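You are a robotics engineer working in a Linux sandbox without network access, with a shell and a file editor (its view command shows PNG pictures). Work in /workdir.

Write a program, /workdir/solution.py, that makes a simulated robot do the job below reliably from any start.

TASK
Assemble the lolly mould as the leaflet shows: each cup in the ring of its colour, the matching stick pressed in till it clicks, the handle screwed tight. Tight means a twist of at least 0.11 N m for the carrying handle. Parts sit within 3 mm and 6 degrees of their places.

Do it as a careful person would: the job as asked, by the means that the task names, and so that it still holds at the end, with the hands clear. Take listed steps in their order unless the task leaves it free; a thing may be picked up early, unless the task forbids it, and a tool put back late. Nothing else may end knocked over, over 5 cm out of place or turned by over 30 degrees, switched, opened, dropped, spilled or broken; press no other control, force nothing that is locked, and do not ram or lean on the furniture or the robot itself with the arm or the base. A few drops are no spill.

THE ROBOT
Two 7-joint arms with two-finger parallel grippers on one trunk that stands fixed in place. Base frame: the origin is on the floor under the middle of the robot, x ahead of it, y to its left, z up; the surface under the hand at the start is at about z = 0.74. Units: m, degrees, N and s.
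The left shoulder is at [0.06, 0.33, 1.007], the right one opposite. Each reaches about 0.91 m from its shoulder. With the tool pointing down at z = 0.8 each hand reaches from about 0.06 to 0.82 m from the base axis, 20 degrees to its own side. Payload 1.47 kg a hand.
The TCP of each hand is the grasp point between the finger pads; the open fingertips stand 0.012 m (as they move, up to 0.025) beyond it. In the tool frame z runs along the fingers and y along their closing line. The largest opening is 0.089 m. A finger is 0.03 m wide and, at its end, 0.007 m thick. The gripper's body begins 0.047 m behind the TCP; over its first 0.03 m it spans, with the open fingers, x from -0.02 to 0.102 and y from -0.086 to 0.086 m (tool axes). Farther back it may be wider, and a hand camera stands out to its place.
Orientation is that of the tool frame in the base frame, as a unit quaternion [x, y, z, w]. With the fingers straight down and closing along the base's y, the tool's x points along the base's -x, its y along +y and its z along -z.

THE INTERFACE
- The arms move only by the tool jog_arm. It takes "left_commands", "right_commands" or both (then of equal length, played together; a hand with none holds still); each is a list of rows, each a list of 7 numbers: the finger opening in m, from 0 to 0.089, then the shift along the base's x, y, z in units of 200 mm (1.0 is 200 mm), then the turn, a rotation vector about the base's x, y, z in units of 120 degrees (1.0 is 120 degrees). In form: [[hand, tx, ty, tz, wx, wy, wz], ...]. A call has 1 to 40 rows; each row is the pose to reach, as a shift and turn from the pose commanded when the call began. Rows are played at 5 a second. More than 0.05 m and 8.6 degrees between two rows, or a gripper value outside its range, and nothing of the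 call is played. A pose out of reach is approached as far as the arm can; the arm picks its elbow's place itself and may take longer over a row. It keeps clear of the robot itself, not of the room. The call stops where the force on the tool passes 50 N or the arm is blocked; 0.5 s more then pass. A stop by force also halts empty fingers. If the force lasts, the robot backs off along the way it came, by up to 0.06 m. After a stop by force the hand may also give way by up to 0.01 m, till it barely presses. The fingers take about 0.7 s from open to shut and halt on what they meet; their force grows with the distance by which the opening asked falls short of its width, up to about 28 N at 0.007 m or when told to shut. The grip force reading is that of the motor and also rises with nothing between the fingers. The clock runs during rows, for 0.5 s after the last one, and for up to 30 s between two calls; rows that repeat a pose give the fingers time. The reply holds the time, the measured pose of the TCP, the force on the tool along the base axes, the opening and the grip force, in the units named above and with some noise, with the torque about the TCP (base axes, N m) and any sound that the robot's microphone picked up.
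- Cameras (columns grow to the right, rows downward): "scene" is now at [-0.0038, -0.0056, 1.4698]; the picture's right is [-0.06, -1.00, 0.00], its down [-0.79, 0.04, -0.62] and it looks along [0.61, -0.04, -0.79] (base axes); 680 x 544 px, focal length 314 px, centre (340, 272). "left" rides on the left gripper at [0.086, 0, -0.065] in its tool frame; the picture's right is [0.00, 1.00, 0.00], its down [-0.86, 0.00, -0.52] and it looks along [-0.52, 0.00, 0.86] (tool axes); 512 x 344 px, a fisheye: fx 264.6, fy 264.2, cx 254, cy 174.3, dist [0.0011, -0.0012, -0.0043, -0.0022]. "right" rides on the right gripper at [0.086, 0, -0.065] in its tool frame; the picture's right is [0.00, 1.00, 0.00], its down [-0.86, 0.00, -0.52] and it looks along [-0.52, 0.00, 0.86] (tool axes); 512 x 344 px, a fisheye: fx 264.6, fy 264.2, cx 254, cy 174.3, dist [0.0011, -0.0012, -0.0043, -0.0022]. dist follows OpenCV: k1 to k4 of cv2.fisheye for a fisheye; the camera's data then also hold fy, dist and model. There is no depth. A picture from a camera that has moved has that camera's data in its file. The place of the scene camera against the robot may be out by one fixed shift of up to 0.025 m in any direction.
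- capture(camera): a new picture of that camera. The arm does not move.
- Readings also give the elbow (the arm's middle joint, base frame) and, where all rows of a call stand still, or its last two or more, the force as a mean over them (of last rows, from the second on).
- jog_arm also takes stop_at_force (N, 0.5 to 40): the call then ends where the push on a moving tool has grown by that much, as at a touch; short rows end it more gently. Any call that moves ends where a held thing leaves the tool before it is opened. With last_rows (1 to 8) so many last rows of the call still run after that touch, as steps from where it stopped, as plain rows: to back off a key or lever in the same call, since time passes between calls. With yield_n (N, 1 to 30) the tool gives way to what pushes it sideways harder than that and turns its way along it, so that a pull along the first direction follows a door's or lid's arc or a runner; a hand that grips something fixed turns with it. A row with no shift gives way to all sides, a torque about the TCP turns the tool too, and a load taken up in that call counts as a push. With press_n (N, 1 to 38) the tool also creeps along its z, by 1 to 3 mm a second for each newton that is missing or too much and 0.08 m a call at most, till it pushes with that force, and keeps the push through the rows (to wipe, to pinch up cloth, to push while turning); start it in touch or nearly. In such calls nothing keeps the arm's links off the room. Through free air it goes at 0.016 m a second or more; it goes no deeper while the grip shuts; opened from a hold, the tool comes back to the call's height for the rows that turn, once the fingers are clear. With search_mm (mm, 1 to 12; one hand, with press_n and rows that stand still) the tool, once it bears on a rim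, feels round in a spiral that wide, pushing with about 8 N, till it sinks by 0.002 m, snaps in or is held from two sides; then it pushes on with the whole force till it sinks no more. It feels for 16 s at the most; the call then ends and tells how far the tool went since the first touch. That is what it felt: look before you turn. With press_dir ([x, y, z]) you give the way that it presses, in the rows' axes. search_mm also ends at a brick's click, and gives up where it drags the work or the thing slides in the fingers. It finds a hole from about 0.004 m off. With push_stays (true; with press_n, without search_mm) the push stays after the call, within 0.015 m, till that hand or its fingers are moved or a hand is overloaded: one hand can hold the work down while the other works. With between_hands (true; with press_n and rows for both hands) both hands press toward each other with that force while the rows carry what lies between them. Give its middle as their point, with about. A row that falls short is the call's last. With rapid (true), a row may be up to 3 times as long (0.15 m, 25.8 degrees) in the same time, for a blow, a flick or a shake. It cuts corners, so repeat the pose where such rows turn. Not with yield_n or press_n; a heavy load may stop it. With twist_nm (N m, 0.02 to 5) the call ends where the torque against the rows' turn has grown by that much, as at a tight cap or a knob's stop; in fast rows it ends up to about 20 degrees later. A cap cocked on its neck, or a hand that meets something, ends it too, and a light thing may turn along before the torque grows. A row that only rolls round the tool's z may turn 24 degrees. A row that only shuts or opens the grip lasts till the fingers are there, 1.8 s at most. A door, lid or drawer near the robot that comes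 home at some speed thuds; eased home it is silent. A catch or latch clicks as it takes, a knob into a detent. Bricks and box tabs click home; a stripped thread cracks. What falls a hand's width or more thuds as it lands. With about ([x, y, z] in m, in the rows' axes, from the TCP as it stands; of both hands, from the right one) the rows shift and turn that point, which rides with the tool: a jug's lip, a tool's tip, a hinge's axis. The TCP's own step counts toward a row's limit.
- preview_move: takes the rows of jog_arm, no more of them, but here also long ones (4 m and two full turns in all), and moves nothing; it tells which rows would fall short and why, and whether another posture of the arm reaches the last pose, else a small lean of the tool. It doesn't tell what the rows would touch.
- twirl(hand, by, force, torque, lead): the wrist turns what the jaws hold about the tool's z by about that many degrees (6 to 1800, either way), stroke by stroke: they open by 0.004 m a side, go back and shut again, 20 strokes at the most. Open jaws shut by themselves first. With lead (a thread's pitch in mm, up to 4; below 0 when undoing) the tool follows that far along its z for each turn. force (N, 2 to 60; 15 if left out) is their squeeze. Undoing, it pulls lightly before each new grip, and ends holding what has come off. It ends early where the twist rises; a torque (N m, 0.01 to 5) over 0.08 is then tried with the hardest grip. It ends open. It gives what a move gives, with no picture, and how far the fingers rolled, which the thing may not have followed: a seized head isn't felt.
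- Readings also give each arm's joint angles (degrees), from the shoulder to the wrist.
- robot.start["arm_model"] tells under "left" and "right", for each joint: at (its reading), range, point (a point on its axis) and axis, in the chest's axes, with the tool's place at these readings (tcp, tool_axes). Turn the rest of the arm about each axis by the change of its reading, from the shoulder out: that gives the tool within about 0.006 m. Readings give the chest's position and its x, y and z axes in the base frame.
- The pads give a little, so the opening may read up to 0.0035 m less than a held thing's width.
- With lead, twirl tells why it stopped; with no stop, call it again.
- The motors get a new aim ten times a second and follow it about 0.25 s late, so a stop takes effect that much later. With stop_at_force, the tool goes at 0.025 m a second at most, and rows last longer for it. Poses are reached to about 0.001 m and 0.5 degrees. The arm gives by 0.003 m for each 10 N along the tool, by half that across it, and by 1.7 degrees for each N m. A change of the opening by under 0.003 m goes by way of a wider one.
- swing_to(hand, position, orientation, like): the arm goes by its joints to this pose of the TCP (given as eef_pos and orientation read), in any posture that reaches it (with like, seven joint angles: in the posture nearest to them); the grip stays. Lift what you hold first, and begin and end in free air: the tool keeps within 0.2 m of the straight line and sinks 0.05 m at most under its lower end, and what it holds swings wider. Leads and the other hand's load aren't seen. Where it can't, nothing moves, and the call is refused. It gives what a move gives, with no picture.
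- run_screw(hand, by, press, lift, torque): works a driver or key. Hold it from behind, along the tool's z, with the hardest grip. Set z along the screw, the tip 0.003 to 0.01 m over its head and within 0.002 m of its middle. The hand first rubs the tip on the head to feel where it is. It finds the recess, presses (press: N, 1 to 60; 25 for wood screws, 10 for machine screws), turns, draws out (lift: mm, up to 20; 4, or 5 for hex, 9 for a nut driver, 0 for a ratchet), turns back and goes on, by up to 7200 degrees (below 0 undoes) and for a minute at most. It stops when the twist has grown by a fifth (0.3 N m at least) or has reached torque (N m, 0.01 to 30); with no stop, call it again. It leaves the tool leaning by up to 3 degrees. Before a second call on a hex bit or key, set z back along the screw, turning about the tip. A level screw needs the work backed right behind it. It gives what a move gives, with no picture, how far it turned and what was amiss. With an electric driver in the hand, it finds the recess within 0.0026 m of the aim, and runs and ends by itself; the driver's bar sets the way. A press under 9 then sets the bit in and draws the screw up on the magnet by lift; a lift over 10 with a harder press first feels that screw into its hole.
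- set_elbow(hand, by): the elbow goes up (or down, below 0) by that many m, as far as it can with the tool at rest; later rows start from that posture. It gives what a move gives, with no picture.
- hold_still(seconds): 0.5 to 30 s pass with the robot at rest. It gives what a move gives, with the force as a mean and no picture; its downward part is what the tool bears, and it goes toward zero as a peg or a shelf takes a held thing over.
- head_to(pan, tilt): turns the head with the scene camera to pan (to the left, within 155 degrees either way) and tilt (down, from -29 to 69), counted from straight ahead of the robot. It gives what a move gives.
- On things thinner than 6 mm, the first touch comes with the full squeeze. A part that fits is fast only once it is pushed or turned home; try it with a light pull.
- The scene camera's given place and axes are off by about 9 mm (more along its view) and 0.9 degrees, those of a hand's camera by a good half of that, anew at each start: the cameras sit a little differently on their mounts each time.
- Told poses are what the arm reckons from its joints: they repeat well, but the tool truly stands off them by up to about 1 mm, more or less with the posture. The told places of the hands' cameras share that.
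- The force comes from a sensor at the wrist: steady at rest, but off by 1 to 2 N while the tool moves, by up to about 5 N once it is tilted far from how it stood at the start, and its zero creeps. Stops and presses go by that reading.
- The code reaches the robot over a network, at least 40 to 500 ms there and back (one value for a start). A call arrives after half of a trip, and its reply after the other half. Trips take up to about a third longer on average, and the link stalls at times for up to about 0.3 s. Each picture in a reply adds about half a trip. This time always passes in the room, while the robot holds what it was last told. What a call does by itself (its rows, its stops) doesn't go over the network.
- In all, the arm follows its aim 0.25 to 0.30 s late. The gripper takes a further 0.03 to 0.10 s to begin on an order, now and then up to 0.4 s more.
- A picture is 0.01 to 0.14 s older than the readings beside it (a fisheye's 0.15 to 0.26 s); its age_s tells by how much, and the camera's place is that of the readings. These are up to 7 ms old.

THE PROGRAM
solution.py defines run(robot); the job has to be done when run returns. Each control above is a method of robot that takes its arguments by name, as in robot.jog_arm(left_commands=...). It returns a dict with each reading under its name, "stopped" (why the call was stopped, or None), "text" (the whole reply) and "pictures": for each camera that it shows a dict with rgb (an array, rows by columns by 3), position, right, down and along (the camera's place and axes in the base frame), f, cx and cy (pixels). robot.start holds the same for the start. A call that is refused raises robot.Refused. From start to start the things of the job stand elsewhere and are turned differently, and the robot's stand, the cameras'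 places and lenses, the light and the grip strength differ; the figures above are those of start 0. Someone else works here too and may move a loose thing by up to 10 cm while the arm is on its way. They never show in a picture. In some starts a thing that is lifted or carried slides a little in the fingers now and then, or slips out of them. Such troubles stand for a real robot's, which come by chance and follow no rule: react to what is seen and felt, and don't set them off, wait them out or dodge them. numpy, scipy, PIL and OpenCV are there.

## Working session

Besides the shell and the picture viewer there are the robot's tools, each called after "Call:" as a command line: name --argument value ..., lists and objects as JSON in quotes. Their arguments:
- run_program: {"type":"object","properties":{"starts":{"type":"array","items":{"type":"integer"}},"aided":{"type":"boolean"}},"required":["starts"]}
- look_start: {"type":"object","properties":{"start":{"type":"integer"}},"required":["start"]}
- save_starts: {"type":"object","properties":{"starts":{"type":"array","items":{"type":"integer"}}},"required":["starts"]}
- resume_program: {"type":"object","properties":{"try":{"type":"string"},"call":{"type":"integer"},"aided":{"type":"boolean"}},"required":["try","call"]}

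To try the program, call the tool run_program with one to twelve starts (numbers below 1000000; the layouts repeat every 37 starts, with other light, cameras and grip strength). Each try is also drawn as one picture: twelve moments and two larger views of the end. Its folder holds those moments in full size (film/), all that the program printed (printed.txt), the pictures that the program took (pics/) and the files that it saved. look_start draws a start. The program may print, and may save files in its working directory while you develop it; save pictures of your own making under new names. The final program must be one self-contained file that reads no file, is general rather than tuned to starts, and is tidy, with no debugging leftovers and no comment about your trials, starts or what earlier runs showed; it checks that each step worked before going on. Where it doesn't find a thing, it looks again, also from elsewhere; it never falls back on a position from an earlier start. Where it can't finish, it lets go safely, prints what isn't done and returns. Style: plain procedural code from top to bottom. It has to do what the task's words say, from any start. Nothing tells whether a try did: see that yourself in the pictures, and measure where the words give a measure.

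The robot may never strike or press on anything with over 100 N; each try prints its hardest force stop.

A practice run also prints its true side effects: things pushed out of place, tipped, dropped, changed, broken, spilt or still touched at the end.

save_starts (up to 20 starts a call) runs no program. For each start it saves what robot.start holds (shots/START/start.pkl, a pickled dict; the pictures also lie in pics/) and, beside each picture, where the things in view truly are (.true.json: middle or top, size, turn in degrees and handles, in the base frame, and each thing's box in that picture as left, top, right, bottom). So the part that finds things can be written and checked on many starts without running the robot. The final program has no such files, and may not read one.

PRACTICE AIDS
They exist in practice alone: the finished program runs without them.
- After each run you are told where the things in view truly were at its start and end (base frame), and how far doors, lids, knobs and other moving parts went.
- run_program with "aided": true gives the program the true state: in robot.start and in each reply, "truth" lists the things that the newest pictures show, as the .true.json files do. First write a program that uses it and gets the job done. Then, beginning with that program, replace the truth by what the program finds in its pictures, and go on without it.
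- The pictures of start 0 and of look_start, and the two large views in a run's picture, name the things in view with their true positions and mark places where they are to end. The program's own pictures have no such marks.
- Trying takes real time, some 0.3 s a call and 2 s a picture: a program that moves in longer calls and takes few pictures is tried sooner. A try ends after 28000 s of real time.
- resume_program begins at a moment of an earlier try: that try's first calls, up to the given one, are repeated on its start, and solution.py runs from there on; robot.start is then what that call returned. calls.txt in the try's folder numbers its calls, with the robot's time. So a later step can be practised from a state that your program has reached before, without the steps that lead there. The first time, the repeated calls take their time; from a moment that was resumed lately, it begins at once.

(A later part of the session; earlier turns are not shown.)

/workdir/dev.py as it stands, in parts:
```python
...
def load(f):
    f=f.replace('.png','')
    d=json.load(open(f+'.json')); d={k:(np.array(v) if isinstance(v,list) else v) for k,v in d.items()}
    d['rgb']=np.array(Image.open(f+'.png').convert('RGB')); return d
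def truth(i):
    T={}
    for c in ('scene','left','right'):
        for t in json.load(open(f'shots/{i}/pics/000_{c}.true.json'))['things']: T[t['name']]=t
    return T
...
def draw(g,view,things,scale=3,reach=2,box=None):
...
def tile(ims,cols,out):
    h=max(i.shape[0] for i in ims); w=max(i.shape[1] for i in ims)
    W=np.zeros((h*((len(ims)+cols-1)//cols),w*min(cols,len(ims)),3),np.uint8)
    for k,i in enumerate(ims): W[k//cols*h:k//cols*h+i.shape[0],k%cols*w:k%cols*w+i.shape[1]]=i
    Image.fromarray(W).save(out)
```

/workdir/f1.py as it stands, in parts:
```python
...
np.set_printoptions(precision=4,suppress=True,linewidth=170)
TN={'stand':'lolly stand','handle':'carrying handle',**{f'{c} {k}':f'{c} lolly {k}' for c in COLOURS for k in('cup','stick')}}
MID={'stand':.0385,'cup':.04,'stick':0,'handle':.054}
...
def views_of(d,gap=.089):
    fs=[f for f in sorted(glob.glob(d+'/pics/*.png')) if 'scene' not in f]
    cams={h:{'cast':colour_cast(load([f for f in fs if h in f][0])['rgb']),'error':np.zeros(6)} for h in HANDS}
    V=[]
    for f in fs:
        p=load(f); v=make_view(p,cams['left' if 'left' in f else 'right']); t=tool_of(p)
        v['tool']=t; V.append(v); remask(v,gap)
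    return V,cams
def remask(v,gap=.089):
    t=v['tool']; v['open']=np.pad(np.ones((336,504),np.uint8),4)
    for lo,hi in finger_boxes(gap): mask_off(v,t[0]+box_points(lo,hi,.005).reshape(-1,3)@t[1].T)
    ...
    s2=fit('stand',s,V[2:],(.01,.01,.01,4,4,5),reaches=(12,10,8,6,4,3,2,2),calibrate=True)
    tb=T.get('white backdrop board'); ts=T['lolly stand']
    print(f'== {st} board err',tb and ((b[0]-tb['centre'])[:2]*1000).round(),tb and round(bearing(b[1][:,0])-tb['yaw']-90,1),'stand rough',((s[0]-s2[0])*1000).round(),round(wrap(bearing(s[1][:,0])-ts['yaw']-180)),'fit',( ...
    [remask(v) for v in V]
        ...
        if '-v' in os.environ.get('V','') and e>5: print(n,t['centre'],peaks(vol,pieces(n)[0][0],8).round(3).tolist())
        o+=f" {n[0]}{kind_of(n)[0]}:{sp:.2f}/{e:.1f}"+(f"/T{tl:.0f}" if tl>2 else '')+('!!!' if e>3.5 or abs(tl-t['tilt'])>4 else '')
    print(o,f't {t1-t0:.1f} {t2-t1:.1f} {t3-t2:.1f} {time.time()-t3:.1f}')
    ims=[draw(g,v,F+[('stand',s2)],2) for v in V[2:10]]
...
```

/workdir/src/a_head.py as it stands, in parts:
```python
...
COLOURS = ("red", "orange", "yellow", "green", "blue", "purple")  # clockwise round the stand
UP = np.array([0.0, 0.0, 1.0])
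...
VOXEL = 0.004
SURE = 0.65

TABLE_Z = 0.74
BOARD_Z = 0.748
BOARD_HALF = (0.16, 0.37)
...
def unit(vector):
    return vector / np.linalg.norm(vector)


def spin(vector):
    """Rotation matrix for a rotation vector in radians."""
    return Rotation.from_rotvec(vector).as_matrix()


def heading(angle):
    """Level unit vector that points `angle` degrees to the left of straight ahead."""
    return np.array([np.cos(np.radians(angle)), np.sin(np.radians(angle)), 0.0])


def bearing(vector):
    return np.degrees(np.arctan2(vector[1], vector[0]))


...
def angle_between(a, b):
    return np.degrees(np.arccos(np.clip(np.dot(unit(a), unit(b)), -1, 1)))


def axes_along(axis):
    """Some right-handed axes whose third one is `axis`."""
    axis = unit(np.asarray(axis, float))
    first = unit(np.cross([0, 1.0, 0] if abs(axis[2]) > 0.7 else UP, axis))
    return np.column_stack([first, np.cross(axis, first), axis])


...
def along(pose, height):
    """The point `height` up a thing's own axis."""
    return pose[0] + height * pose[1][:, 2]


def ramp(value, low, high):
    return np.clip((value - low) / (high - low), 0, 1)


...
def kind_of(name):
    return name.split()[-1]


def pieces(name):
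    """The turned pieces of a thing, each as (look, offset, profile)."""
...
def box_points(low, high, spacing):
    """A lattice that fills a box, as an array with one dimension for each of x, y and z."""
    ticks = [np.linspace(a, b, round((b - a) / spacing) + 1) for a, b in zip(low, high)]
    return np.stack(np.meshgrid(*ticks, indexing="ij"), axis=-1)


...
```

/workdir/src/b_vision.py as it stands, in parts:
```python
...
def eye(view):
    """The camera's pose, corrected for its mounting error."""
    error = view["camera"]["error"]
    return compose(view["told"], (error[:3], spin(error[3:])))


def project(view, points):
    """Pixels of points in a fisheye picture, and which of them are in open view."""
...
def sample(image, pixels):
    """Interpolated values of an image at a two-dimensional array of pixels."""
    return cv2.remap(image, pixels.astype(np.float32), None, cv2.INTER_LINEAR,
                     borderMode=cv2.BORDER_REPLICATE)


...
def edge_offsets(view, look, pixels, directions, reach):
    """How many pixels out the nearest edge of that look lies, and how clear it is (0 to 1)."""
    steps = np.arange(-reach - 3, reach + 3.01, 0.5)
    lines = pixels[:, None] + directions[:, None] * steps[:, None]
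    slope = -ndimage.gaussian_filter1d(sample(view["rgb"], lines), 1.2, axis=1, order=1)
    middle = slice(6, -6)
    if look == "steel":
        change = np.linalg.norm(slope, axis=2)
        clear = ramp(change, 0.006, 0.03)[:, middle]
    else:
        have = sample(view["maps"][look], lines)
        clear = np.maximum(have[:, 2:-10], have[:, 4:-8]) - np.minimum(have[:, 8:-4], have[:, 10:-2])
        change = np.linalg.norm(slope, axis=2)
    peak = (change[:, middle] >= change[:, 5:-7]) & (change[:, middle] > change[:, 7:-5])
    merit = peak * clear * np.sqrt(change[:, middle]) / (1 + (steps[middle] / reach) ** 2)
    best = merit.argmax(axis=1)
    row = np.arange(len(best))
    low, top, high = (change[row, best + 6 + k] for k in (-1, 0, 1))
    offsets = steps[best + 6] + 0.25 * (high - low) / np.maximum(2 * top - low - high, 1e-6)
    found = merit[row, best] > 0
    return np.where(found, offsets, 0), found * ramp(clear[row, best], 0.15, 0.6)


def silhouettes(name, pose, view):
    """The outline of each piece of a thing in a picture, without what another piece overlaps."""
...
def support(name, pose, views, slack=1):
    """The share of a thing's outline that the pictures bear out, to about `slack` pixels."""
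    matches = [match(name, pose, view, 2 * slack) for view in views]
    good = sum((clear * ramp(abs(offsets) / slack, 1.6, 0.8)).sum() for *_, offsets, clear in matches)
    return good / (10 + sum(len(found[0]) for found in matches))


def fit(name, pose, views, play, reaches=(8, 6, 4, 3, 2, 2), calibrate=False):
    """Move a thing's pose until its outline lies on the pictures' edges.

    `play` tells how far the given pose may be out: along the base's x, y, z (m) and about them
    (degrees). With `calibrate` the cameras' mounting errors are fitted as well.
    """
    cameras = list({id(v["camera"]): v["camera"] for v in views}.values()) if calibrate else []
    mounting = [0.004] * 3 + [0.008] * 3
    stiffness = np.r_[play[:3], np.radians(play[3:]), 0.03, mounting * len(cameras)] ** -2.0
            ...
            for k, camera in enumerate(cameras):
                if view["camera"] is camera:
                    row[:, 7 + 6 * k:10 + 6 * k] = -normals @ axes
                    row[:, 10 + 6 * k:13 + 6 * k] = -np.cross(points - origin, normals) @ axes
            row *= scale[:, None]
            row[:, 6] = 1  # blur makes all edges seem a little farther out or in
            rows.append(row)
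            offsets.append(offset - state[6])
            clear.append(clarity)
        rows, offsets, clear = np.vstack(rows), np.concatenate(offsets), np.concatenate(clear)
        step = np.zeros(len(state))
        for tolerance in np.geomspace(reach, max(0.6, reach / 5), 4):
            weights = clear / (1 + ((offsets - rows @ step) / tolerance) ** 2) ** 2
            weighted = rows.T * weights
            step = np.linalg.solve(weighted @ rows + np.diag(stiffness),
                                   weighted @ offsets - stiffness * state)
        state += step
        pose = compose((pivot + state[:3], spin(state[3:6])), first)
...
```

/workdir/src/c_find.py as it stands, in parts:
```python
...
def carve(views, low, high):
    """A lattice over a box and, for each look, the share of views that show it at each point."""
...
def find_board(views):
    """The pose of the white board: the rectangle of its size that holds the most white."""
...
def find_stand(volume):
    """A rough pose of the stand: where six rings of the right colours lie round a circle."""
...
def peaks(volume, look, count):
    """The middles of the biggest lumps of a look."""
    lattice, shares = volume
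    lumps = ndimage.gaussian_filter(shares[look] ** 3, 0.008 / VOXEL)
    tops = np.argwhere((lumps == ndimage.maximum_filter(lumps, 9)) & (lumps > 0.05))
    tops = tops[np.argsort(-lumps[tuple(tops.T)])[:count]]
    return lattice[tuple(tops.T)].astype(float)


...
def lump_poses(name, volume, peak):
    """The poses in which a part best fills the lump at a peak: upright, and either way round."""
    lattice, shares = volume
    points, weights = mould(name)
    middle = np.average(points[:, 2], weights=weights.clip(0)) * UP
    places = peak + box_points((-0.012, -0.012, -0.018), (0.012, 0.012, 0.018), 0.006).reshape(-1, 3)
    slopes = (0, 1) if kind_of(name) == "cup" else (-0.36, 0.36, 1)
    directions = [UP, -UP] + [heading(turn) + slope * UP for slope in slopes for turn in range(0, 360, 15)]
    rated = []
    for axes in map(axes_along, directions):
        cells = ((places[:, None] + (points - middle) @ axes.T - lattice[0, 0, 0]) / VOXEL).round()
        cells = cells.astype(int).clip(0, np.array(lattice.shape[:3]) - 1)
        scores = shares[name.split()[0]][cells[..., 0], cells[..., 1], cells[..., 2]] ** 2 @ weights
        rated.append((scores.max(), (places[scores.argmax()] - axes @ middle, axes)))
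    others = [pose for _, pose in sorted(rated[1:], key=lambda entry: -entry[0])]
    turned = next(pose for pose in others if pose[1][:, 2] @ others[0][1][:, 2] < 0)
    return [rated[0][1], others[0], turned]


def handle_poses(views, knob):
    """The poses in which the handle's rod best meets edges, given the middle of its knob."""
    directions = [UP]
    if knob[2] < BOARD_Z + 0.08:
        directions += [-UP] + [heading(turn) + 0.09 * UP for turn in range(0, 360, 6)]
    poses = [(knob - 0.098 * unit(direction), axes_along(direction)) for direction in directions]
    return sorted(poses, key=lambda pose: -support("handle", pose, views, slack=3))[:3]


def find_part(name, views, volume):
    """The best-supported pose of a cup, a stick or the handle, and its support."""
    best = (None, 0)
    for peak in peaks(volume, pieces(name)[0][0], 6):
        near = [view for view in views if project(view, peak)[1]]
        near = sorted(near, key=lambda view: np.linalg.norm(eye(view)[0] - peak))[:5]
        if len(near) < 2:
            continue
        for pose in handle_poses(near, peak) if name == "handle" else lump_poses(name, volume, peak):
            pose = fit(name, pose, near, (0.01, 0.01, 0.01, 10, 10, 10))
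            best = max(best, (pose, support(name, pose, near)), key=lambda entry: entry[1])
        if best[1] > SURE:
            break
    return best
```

```bash
cd /workdir; cat > f2.py <<'E'
from f1 import *
ims=[]
for st,n in ((18,'blue cup'),(17,'yellow cup'),(7,'blue cup'),(18,'handle')):
    d=f'runs/009_start{st}'; T=json.load(open(d+'/truth.json')); V,cams=views_of(d)
    vol=carve(V[2:10],(0.3,-0.56,0.744),(0.98,0.52,0.868)); s=find_stand(vol)
    s2=fit('stand',s,V[2:],(.01,.01,.01,4,4,5),reaches=(12,10,8,6,4,3,2,2),calibrate=True); [remask(v) for v in V]
    c=np.array(T[TN[n]]['centre']); vol=carve(V[2:],np.r_[c[:2]-.1,.744],np.r_[c[:2]+.1,.868]); p,sp=find_part(n,V[2:],vol)
    near=sorted([v for v in V[2:] if project(v,c)[1]],key=lambda v:np.linalg.norm(eye(v)[0]-c))[:5]
    print(n,sp,[round(support(n,p,[v]),2) for v in near])
    for k in range(5):
        if k>=len(near): ims.append(np.zeros((10,10,3),np.uint8)); continue
        v=near[k]; u=project(v,c)[0].astype(int); u=np.clip(u,[45,45],[467,299]); ims.append(draw(g,v,[(n,p)],4,box=(u[0]-45,u[1]-45,u[0]+45,u[1]+45)))
tile(ims,5,'v/a.png')
E
python f2.py
```

```text
blue cup 0.5446557302321703 [np.float64(0.83), np.float64(0.12), np.float64(0.51), np.float64(0.53), np.float64(0.47)]
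yellow cup 0.5393492185494667 [np.float64(0.51), np.float64(0.42), np.float64(0.24), np.float64(0.53), np.float64(0.74)]
blue cup 0.8543395759170014 [np.float64(0.7), np.float64(0.89), np.float64(0.8), np.float64(0.81), np.float64(0.62)]
handle 0.712448817789729 [np.float64(0.66), np.float64(0.61), np.float64(0.63), np.float64(0.47), np.float64(0.65)]
```

View /workdir/v/a.png

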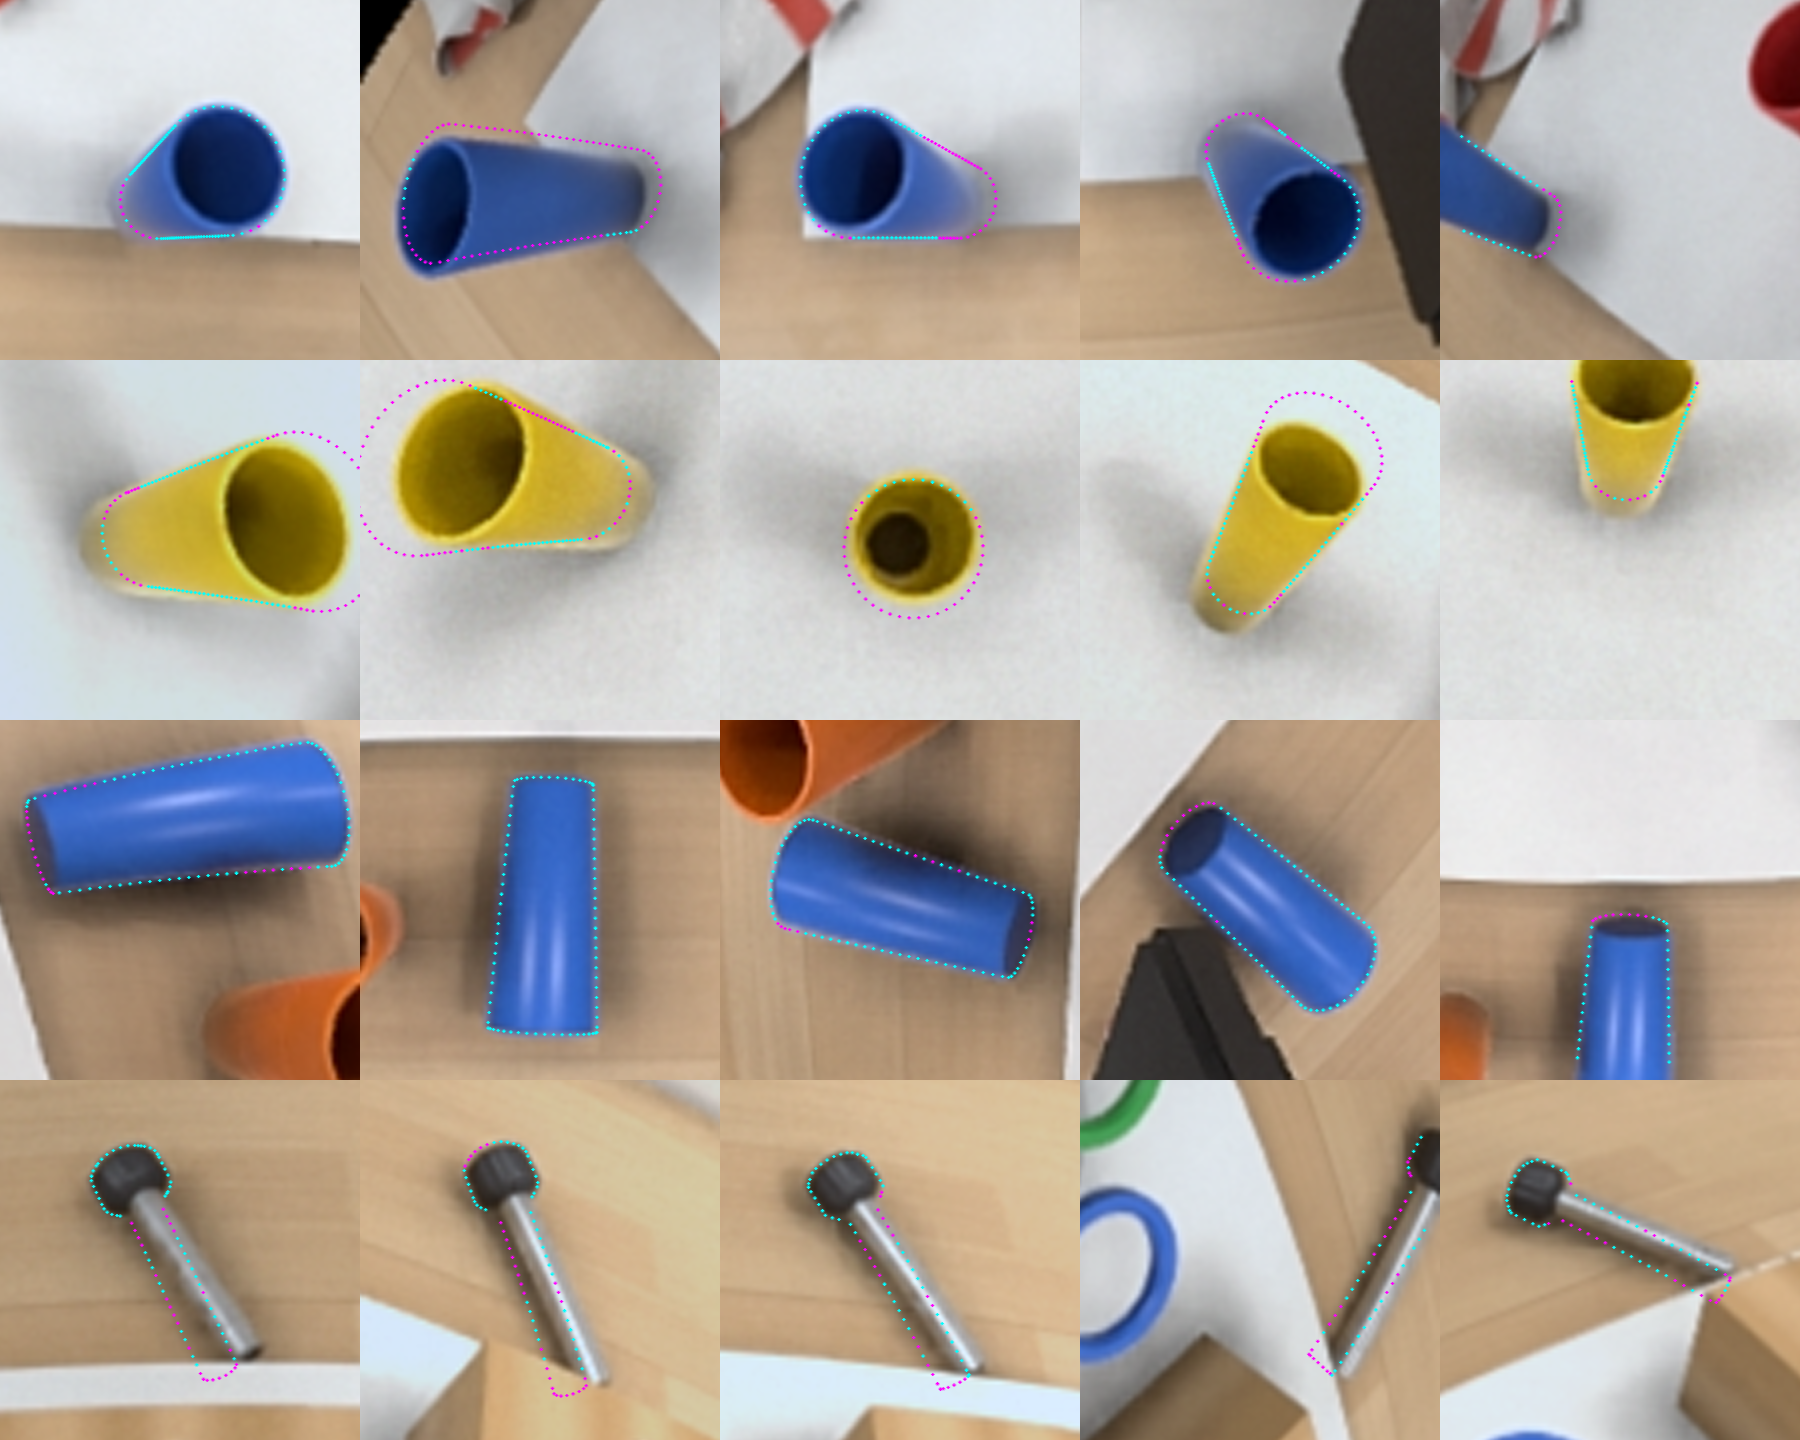

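```bash
cd /workdir; python - <<'E'
s=open('src/b_vision.py').read()
a=s.index('    middle = slice(6, -6)'); b=s.index('    peak = (change')
s=s[:a]+'''    change = np.linalg.norm(slope, axis=2)
    middle = slice(6, -6)
    if look == "steel":
        wood, white = (sample(view["maps"][backdrop], lines) for backdrop in ("wood", "white"))
        beyond = np.maximum(wood[:, 10:-2] - wood[:, 2:-10], np.minimum(white[:, 9:-3], white[:, 12:]))
        clear = ramp(change[:, middle], 0.006, 0.03) * beyond.clip(0.3)
    else:
        have = sample(view["maps"][look], lines)
        clear = np.maximum(have[:, 2:-10], have[:, 4:-8]) - np.minimum(have[:, 8:-4], have[:, 10:-2])
'''+s[b:]
s=s.replace("            clear.append(clarity)\n","            clear.append(clarity * 40 / (40 + len(points)))  # errors along one outline go together\n")
open('src/b_vision.py','w').write(s)
s=open('src/c_find.py').read()
a=s.index('def handle_poses(')
s=s[:a]+'''def handle_poses(views, knob):
    """The poses in which the handle's rod best meets edges, given the middle of its knob."""
    directions = [UP]
    if knob[2] < BOARD_Z + 0.08:
        directions += [-UP] + [heading(turn) + 0.09 * UP for turn in range(0, 360, 5)]
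    poses = [(knob - 0.098 * unit(direction), axes_along(direction)) for direction in directions]
    return sorted(poses, key=lambda pose: -support("handle", pose, views, slack=3))[:4]


def inset(board, point):
    """How far inside the board's edge a point lies."""
    return (BOARD_HALF - abs(board[1].T @ (point - board[0]))[:2]).min()


def ground(board, point):
    return BOARD_Z if inset(board, point) > 0 else TABLE_Z


def lowest(name, pose):
    """The height of a part's lowest point."""
    slant = np.hypot(*pose[1][:2, 2])
    corners = [corner for _, _, profile in pieces(name) for corner in profile]
    corners += [(0.003, -BLADE)] * (kind_of(name) == "stick")
    return min(along(pose, height)[2] - radius * slant for radius, height in corners)


def is_upright(pose):
    return angle_between(pose[1][:, 2], UP) < 8


def find_part(name, views, volume, board):
    """The best-supported pose of a cup, a stick or the handle, and its support."""
    best = (None, 0)
    for peak in peaks(volume, pieces(name)[0][0], 8):
        near = [view for view in views if project(view, peak)[1]]
        near = sorted(near, key=lambda view: np.linalg.norm(eye(view)[0] - peak))[:5]
        if len(near) < 2:
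            continue
        for pose in handle_poses(near, peak) if name == "handle" else lump_poses(name, volume, peak):
            height = lowest(name, pose) - ground(board, along(pose, 0.02))
            resting = fit(name, (pose[0] - height * UP, pose[1]), near, resting_play(pose))
            loose = fit(name, pose, near, LOOSE_PLAY)
            best = max(best, (resting, support(name, resting, near)),
                       (loose, support(name, loose, near) - 0.08), key=lambda entry: entry[1])
        if best[1] > SURE:
            break
    return best


def resting_play(pose):
    """How far a resting thing's pose can be out: little in height, and hardly in tilt if it stands."""
    if abs(pose[1][2, 2]) > 0.99:
        return 0.01, 0.01, 0.0004, 0.3, 0.3, 10
    return 0.01, 0.01, 0.002, 2, 2, 10


'''
s=s.replace("slopes = (0, 1) if","slopes = (0.06, 1) if")
open('src/c_find.py','w').write(s)
s=open('src/a_head.py').read()
s=s.replace("SURE = 0.65\n","SURE = 0.6\nLOOSE_PLAY = (0.01, 0.01, 0.01, 10, 10, 10)\n").replace("CAP = (","BLADE = 0.051\nCAP = (")
open('src/a_head.py','w').write(s)
s=open('f1.py').read()
s=s.replace("find_part(n,V[2:],vol)","find_part(n,V[2:],vol,b)").replace("    tb=T.get","    if angle_between(s2[1][:,2],UP)<1.5: s2=fit('stand',(np.r_[s2[0][:2],BOARD_Z],spin(np.radians(bearing(s2[1][:,0]))*UP)),V[2:],(.01,.01,.0002,.2,.2,5),reaches=(4,3,2,2),calibrate=True)\n    tb=T.get")
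open('f1.py','w').write(s)
E
python f1.py 1 2 4 7 8 11 > /tmp/o1 & python f1.py 12 13 17 18 21 23 > /tmp/o2; wait; cat /tmp/o1 /tmp/o2 | sed 's/array//g; s/  */ /g'
```

```text
== 1 board err [6. 1.] 1.0 stand rough [ 3. 5. -0.] 1 fit [ 0.9 -0.2 0.6] 0.1 0.0 0.73 [([ 2., -1., -6., -2., 12., -2.]), ([-2., 2., 0., -8., 3., -7.])]
 hh:0.58/1.5 rc:0.93/1.0/T87 rs:0.78/1.3 oc:0.58/1.1 os:0.71/1.3 yc:0.58/2.8/T5!!! ys:0.76/1.4 gc:0.76/1.2 gs:0.78/1.5 bc:0.78/0.8 bs:0.79/2.1 pc:0.96/1.6/T87 ps:0.78/1.5 t 1.4 0.5 4.3 12.9
== 2 board err [ 4. -4.] 0.0 stand rough [-0. 0. -0.] 1 fit [ 1.3 0.9 -0.5] -0.3 0.1 0.65 [([ 5., -3., -8., -9., 7., 4.]), ([ 1., 2., 3., 4., -8., -6.])]
 hh:0.69/1.5 rc:0.76/2.0 rs:0.74/1.6 oc:0.50/3.3/T4 os:0.72/1.6 yc:0.66/1.7 ys:0.72/1.9 gc:0.59/1.3 gs:0.78/2.0 bc:0.67/2.7 bs:0.77/2.1 pc:0.55/2.1 ps:0.74/1.9 t 1.0 0.5 3.7 11.9
== 4 board err [ 3. -4.] 1.0 stand rough [-0. -2. -0.] 1 fit [ 0.1 0.1 -0.4] -0.1 0.0 0.74 [([ 1., -1., 7., -5., 3., -2.]), ([-1., -0., 9., 2., 1., -1.])]
 hh:0.93/0.5 rc:0.76/0.5 rs:0.84/0.7 oc:0.57/2.7/T2 os:0.75/0.9 yc:0.69/0.9 ys:0.80/1.4 gc:0.69/1.4 gs:0.85/0.9 bc:0.69/1.2 bs:0.82/1.0 pc:0.80/1.1 ps:0.75/1.1 t 1.1 0.5 3.7 8.6
== 7 board err [-2. 4.] 0.8 stand rough [-1. 11. -0.] 0 fit [-1.1 -0.4 -0.4] 0.2 0.0 0.56 [([ 7., -2., -8., 0., 7., -4.]), ([ 4., 1., 0., -3., 5., 3.])]
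 hh:0.74/0.8/T85 rc:0.65/2.2 rs:0.72/1.2 oc:0.69/4.6/T2!!! os:0.67/1.8 yc:0.58/4.0/T3!!! ys:0.61/2.1 gc:0.91/1.6/T87 gs:0.81/1.1 bc:0.37/467.2/T44!!! bs:0.62/2.1/T2 pc:0.76/1.9 ps:0.78/1.3 t 1.2 0.5 3.8 11.3
== 8 board err [1. 3.] -0.5 stand rough [ 3. 5. -0.] 0 fit [-0.8 1.7 -0.4] 0.6 0.1 0.72 [([ 1., -0., -4., -9., 3., 8.]), ([ 5., -4., 12., 4., -4., 3.])]
 hh:0.74/1.1 rc:0.65/2.4 rs:0.81/1.8 oc:0.77/1.8/T85 os:0.70/1.1 yc:0.55/0.9 ys:0.77/1.5 gc:0.68/2.2 gs:0.79/0.9 bc:0.75/2.3/T3 bs:0.81/1.3 pc:0.77/1.9 ps:0.78/1.6 t 1.1 0.5 3.9 9.0
== 11 board err [ 1. -1.] 0.8 stand rough [ 4. 3. -0.] 0 fit [-0. 1.6 -0.5] -0.1 0.1 0.7 [([ -3., 2., -16., 2., 1., 6.]), ([ 2., 3., -5., -8., -1., -6.])]
 hh:0.48/2.6 rc:0.54/2.0/T3 rs:0.71/2.9 oc:0.59/0.6 os:0.65/2.1 yc:0.60/3.7/T5!!! ys:0.74/1.4 gc:0.49/3.8/T4!!! gs:0.73/2.8 bc:0.84/1.2/T87 bs:0.73/2.3 pc:0.61/1.1 ps:0.69/2.5 t 1.2 0.5 4.2 14.5
== 12 board err [-0. 7.] -0.2 stand rough [4. 4. 0.] -3 fit [-0.7 0.9 -0.6] 0.3 0.0 0.74 [([ 4., 5., 0., -9., 4., 3.]), ([ 4., -0., -2., 4., 7., 3.])]
 hh:0.84/1.0 rc:0.64/4.3/T2!!! rs:0.78/1.2 oc:0.51/3.3/T4!!! os:0.70/1.3 yc:0.88/1.3/T88 ys:0.77/1.7 gc:0.77/3.7!!! gs:0.82/1.4 bc:0.70/3.1/T4!!! bs:0.84/1.6 pc:0.69/0.8 ps:0.76/0.9 t 1.3 0.5 4.4 8.6
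== 13 board err [ 7. -3.] 0.0 stand rough [ 5. -8. -0.] -3 fit [ 0.3 0.1 -0.3] -0.3 0.0 0.68 [([-2., -4., 7., -2., -2., -9.]), ([-4., 5., -5., -3., -2., -7.])]
 hh:0.71/1.0 rc:0.70/0.2 rs:0.79/1.2 oc:0.48/1.7 os:0.62/1.0 yc:0.63/1.1 ys:0.69/1.4 gc:0.71/1.2 gs:0.85/1.3 bc:0.89/1.3/T87 bs:0.79/1.4 pc:0.70/1.5 ps:0.69/2.5/T6!!! t 1.1 0.5 3.3 10.2
== 17 board err [4. 6.] 0.0 stand rough [-0. 5. 1.] 1 fit [ 0.2 -0.7 0.7] -0.4 4.5 0.71 [([ 8., 3., -1., -4., 3., -4.]), ([ 1., 0., -8., -7., 4., 2.])]
 hh:0.78/0.7 rc:0.74/0.7 rs:0.75/1.3 oc:0.58/0.9 os:0.73/1.3 yc:0.59/3.3/T7!!! ys:0.77/2.0 gc:0.55/1.5 gs:0.75/0.6 bc:0.81/1.1 bs:0.78/1.8 pc:0.66/1.3 ps:0.81/1.1 t 1.2 0.5 3.4 11.7
== 18 board err [ 6. -6.] 0.8 stand rough [ 9. 0. -0.] 0 fit [-0.6 0.6 -0.4] 0.2 0.0 0.71 [([-3., 4., -1., -3., 5., -3.]), ([-3., 8., 7., -6., 4., -1.])]
 hh:0.69/0.8/T86 rc:0.62/1.5/T5!!! rs:0.81/0.9 oc:0.64/1.2 os:0.71/1.2 yc:0.64/1.3 ys:0.76/1.6 gc:0.68/3.6/T3!!! gs:0.79/0.8 bc:0.56/1.5 bs:0.79/1.5 pc:0.77/1.5 ps:0.74/0.7/T2 t 1.2 0.5 3.6 10.2
== 21 board err [-0. -6.] 0.0 stand rough [ 1. -5. -0.] -2 fit [-0.6 0.7 -0.4] 0.1 0.0 0.65 [([-5., 3., -1., 4., -5., -6.]), ([ 4., -3., 2., -6., 3., -2.])]
 hh:0.59/0.7 rc:0.55/2.6/T3 rs:0.72/1.6/T2 oc:0.48/1.2 os:0.72/0.7 yc:0.66/2.2/T3 ys:0.78/1.1 gc:0.78/1.3 gs:0.79/1.1 bc:0.65/2.1/T4 bs:0.78/0.5 pc:0.71/1.5 ps:0.62/0.5 t 1.1 0.5 4.0 12.7
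== 23 board err [1. 4.] 0.0 stand rough [ 4. 5. -0.] 0 fit [0.2 1.2 0.6] -0.2 0.0 0.74 [([-1., 1., -1., 1., 7., -2.]), ([ 1., 2., 3., -1., 3., -2.])]
 hh:0.64/2.5/T84 rc:0.87/2.0/T86 rs:0.86/2.9 oc:0.49/0.5 os:0.83/3.1 yc:0.61/5.2/T5!!! ys:0.83/2.1 gc:0.71/1.6 gs:0.89/2.4 bc:0.65/347.6/T172!!! bs:0.89/1.5 pc:0.68/1.4 ps:0.87/3.0 t 1.1 0.5 4.3 9.8
```

```bash
cd /workdir; cat > f2.py <<'E'
from f1 import *
ims=[]
for st,n in ((7,'blue cup'),(23,'blue cup'),(23,'yellow cup'),(11,'green cup'),(13,'orange cup')):
    d=f'runs/009_start{st}'; T=json.load(open(d+'/truth.json')); V,cams=views_of(d)
    vol=carve(V[2:10],(0.3,-0.56,0.744),(0.98,0.52,0.868)); s=find_stand(vol); b=find_board(V[2:10])
    s2=fit('stand',s,V[2:],(.01,.01,.0002,.2,.2,5),reaches=(12,10,8,6,4,3,2,2),calibrate=True); [remask(v) for v in V]
    print(st,' '.join(str(((fit('stand',s2,[v],(.01,.01,.0001,.1,.1,.1),reaches=(4,3,2,2))[0]-s2[0])[:2]*1000).round(1)) for v in V[2:]))
    c=np.array(T[TN[n]]['centre']); vol=carve(V[2:],(0.3,-0.56,0.744),(0.98,0.52,0.868)); p,sp=find_part(n,V[2:],vol,b)
    near=sorted([v for v in V[2:] if project(v,c)[1]],key=lambda v:np.linalg.norm(eye(v)[0]-c))[:5]
    print(n,c,round(sp,2),[float(round(support(n,p,[v]),2)) for v in near],peaks(vol,n.split()[0],4).round(3).tolist())
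    for k in range(5):
        if k>=len(near): ims.append(np.zeros((10,10,3),np.uint8)); continue
        v=near[k]; u=project(v,c)[0].astype(int); u=np.clip(u,[45,45],[467,299]); ims.append(draw(g,v,[(n,p)],3,box=(u[0]-45,u[1]-45,u[0]+45,u[1]+45)))
tile(ims,5,'v/a.png')
E
python f2.py
```

```text
7 [-1.  0.] [-0.1 -0. ] [ 0.9 -0.1] [-0.2  0.1] [0.4 0.1] [0.3 0.1] [-0.5  0.2] [ 0.4 -0.1] [ 0.8 -0.9] [-0.1 -1.1] [-2.8 -1.4] [-0.2  0.1] [-0.1  1.4] [ 0.4 -0. ]
blue cup [ 0.476 -0.108  0.756] 0.42 [0.0, 0.59, 0.0, 0.08, 0.18] [[0.66, -0.22, 0.82], [0.496, -0.108, 0.752], [0.444, -0.108, 0.744], [0.896, 0.108, 0.772]]
23 [ 0.1 -0.1] [-0.1  0.4] [-0.1  0.2] [0.2 0. ] [ 0.1 -0.1] [ 0.3 -0.1] [-0.   0.1] [0.5 0.9] [-0.  -0.2] [ 0.1 -0.1] [-0.2 -0.1] [-0.2  0.3] [-0.2  0.5] [-0.3  0.3]
blue cup [0.434 0.086 0.78 ] 0.65 [0.0, 0.0, 0.0, 0.02, 0.0] [[0.6, -0.188, 0.82], [0.432, 0.088, 0.804], [0.844, 0.204, 0.792], [0.836, 0.064, 0.772]]
23 [ 0.1 -0.1] [-0.1  0.4] [-0.1  0.2] [0.2 0. ] [ 0.1 -0.1] [ 0.3 -0.1] [-0.   0.1] [0.5 0.9] [-0.  -0.2] [ 0.1 -0.1] [-0.2 -0.1] [-0.2  0.3] [-0.2  0.5] [-0.3  0.3]
yellow cup [0.681 0.178 0.788] 0.6 [0.0, 0.09, 0.18, 0.0, 0.0] [[0.54, -0.188, 0.82], [0.68, 0.18, 0.812], [0.868, 0.064, 0.828], [0.868, 0.196, 0.828]]
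11 [-0.2  0.4] [-0.6 -0.2] [0.1 0.4] [ 0.1 -0.1] [-0.3  0. ] [0.3 0.4] [-0.  -0.2] [0.  0.3] [-0.1  0.1] [ 0.3 -0.9] [-0.3  0.1] [-0.1 -0. ] [1.1 1.5] [ 0.6 -0.5]
green cup [0.484 0.173 0.78 ] 0.49 [0.68, 0.52, 0.34, 0.62, 0.52] [[0.66, -0.244, 0.824], [0.484, 0.176, 0.796], [0.916, 0.088, 0.8], [0.916, 0.22, 0.808]]
13 [-0.5 -1.9] [-0.1  0. ] [-0.7  1.1] [-0.5  0.2] [ 0.4 -1.6] [-0.1  0. ] [ 1.  -0.3] [ 0.1 -0.1] [-0.1 -0. ] [ 0.5 -0.2] [-1.1 -0.9] [-0.5  0.5] [1.  0.3] [0.4 0.1]
orange cup [0.5   0.155 0.789] 0.47 [0.34, 0.42, 0.38, 0.47, 0.57] [[0.5, 0.156, 0.808], [0.532, -0.388, 0.828], [0.872, 0.024, 0.828], [0.868, 0.152, 0.832]]
```

View /workdir/v/a.png

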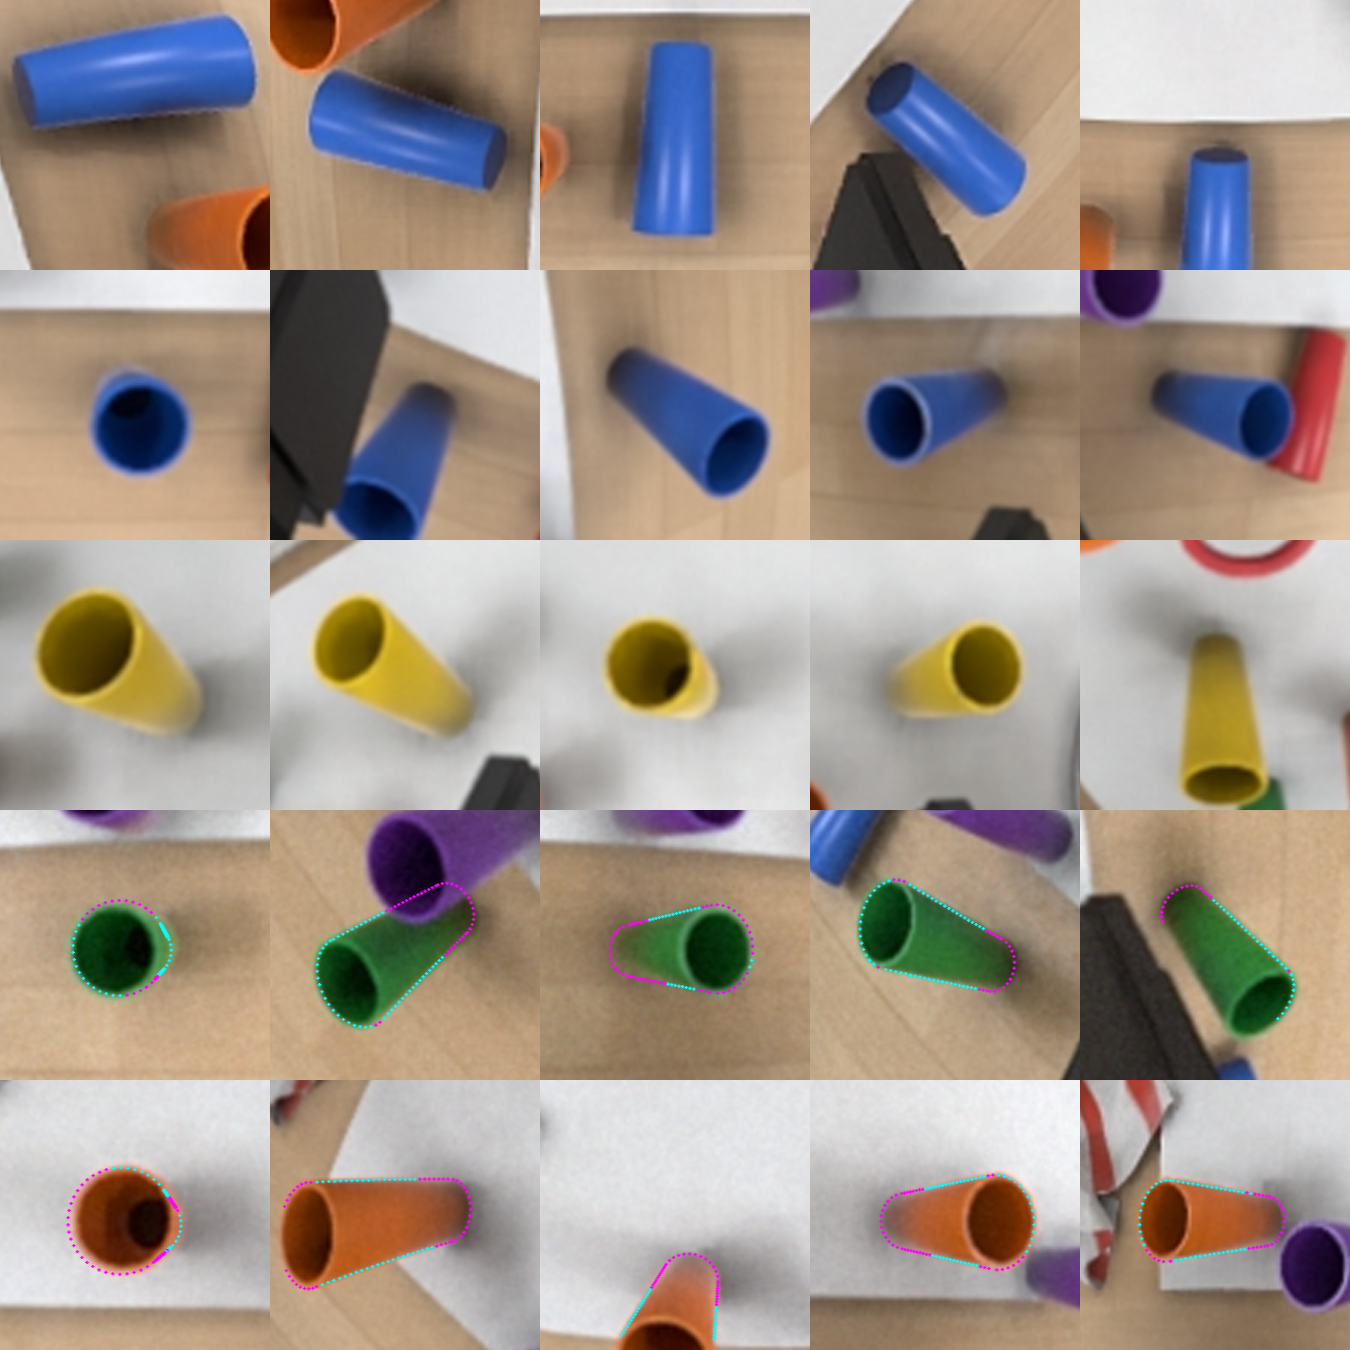

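```bash
cd /workdir; python - <<'E'
s=open('src/b_vision.py').read()
s=s.replace('''def fit(name''','''def fill(name, pose, views):
    """The share of a part's first piece, or of all if they are alike, that shows its look."""
    shown = [np.zeros(1)]
    for view in views:
        for look, _, _, pixels, _ in silhouettes(name, pose, view):
            if look != "steel":
                inward = pixels + np.array([0.2, 0.5, 0.8])[:, None, None] * (pixels.mean(axis=0) - pixels)
                shown.append(sample(view["maps"][look], inward).ravel())
    return np.concatenate(shown).mean()


def likeness(name, pose, views):
    return support(name, pose, views) * ramp(fill(name, pose, views), 0.3, 0.75)


def fit(name''')
open('src/b_vision.py','w').write(s)
s=open('src/c_find.py').read()
s=s.replace("0.008 / VOXEL)","0.011 / VOXEL)").replace("(lumps > 0.05)","(lumps > 0.04)")
s=s.replace("box_points((-0.012, -0.012, -0.018), (0.012, 0.012, 0.018), 0.006)","box_points((-0.014, -0.014, -0.021), (0.014, 0.014, 0.014), 0.007)")
s=s.replace("def find_part(name, views, volume, board):","def find_part(name, views, volume, board, taken=()):")
s=s.replace("[0][0], 8):","[0][0], 6):").replace("if len(near) < 2:","if len(near) < 2 or any(np.linalg.norm(peak - point) < 0.03 for point in taken):")
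s=s.replace("support(name, resting, near)","likeness(name, resting, near)").replace("support(name, loose, near) - 0.08","0.8 * likeness(name, loose, near)")
s=s.replace("""        if best[1] > SURE:
            break
""","")
open('src/c_find.py','w').write(s)
s=open('f1.py').read()
s=s.replace("for c in COLOURS for k in('cup','stick')","for c in COLOURS for k in('stick','cup')")
s=s.replace("p,sp=find_part(n,V[2:],vol,b);","tk=[along(q,.015) for m,q in F if m==n.replace('cup','stick')]; p,sp=find_part(n,V[2:],vol,b,tk); alt=find_part(n,V[2:],vol,b,tk+[along(p,h) for h in (0,.03,.06,.1)])[1] if p else 0;")
s=s.replace("{sp:.2f}/{e:.1f}","{sp*100:.0f}|{alt*100:.0f}/{e:.1f}")
s=s.replace("print(f'== {st} board","if 0: print(f'== {st} board").replace("print(o,","print(st,o,")
open('f1.py','w').write(s)
E
python f1.py 1 2 4 7 8 11 > /tmp/o1 & python f1.py 12 13 17 18 21 23 > /tmp/o2; wait; cat /tmp/o1 /tmp/o2 | sed 's/array//g; s/  */ /g'
```

```text
1 hh:58|11/1.5 rs:69|29/1.3 rc:93|25/1.0/T87 os:64|25/1.2 oc:58|13/1.1 ys:67|34/1.4 yc:53|29/1.1 gs:69|32/1.5 gc:76|30/1.2 bs:69|32/2.1 bc:78|31/0.8 ps:69|29/1.5 pc:95|29/1.5/T87 t 1.3 0.5 4.2 45.4
2 hh:69|4/1.5 rs:66|32/1.6 rc:76|12/2.0 os:64|24/1.6 oc:48|6/1.6 ys:64|28/1.9 yc:66|14/1.7 gs:69|33/1.9 gc:59|19/1.3 bs:68|28/2.1 bc:63|16/2.6 ps:65|26/1.9 pc:55|15/2.1 t 1.2 0.6 4.9 45.4
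4 hh:93|15/0.5 rs:72|29/0.9 rc:68|9/0.4 os:67|25/1.0 oc:52|6/2.7/T2 ys:70|33/1.4 yc:70|34/0.8 gs:74|27/0.9 gc:65|20/1.3 bs:72|26/1.0 bc:69|23/1.2 ps:66|33/1.1 pc:80|10/1.1 t 1.3 0.5 4.2 48.8
7 hh:74|10/0.8/T85 rs:64|22/1.2 rc:65|17/2.2 os:60|27/1.8 oc:63|9/1.3 ys:55|26/2.1 yc:53|19/4.1/T3!!! gs:71|28/1.1 gc:91|20/1.6/T87 bs:56|25/2.1/T2 bc:48|33/3.6/T87!!! ps:69|34/1.3 pc:76|28/1.9 t 1.1 0.5 4.1 50.1
8 hh:74|12/1.1 rs:71|24/1.8 rc:65|12/2.4 os:62|27/1.1 oc:87|8/2.0/T87 ys:68|25/1.5 yc:55|8/0.9 gs:70|28/0.9 gc:68|9/2.2 bs:71|27/1.3 bc:75|26/1.1 ps:68|25/1.6 pc:77|24/1.9 t 1.3 0.6 4.2 51.2
11 hh:48|14/2.6 rs:63|25/2.9 rc:49|28/0.3 os:58|29/2.1 oc:59|9/0.6 ys:65|26/1.4 yc:57|13/1.2 gs:65|26/2.8 gc:46|26/3.7/T4!!! bs:65|29/2.3 bc:84|34/1.2/T87 ps:61|24/2.5 pc:61|34/1.1 t 1.2 0.6 4.4 48.9
12 hh:84|15/1.0 rs:68|37/1.2 rc:58|10/4.3/T2!!! os:62|24/1.3 oc:49|2/0.4 ys:68|45/1.7 yc:89|14/1.4/T88 gs:72|27/1.4 gc:75|14/1.4 bs:74|30/1.6 bc:62|27/3.0/T4!!! ps:67|29/0.9 pc:69|34/0.8 t 1.3 0.5 4.2 45.9
13 hh:71|30/1.0 rs:70|51/1.2 rc:70|6/0.2 os:56|23/1.1 oc:48|4/1.7 ys:61|29/1.4 yc:63|6/1.1 gs:74|30/1.3 gc:71|14/1.2 bs:69|36/1.4 bc:89|28/1.3/T87 ps:67|26/1.4/T3 pc:70|28/1.5 t 1.3 0.7 4.4 52.8
17 hh:78|16/0.7 rs:66|26/1.3 rc:74|9/0.7 os:65|22/1.3 oc:58|3/0.9 ys:68|27/2.0 yc:54|2/3.3/T8!!! gs:66|29/0.6 gc:62|11/1.1 bs:69|28/1.8 bc:81|20/1.1 ps:71|32/1.4/T3 pc:66|12/1.3 t 1.2 0.5 3.4 46.2
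18 hh:69|22/0.7/T86 rs:71|24/0.9 rc:59|22/0.8 os:63|26/1.2 oc:63|18/1.2 ys:68|30/1.6 yc:64|31/1.3 gs:70|30/0.8 gc:65|26/1.0 bs:69|27/1.5 bc:56|44/1.5 ps:66|28/0.7 pc:77|35/1.5 t 1.2 0.6 4.0 50.6
21 hh:59|15/0.7 rs:64|35/1.6/T2 rc:52|23/0.9 os:64|28/0.7 oc:43|10/1.2 ys:69|29/1.1 yc:65|16/0.5 gs:69|33/1.1 gc:78|32/1.3 bs:68|26/0.5 bc:64|28/0.4 ps:56|22/0.6 pc:71|27/1.5 t 1.3 0.6 4.1 50.4
23 hh:64|14/2.5/T85 rs:75|20/2.9 rc:86|11/2.1/T86 os:73|29/3.2 oc:49|6/0.5 ys:72|23/2.1 yc:55|9/5.2/T5!!! gs:77|27/2.3 gc:71|18/1.6 bs:78|26/1.5 bc:59|13/1.5 ps:76|20/3.0 pc:67|20/1.4 t 1.3 0.6 4.6 50.4
```

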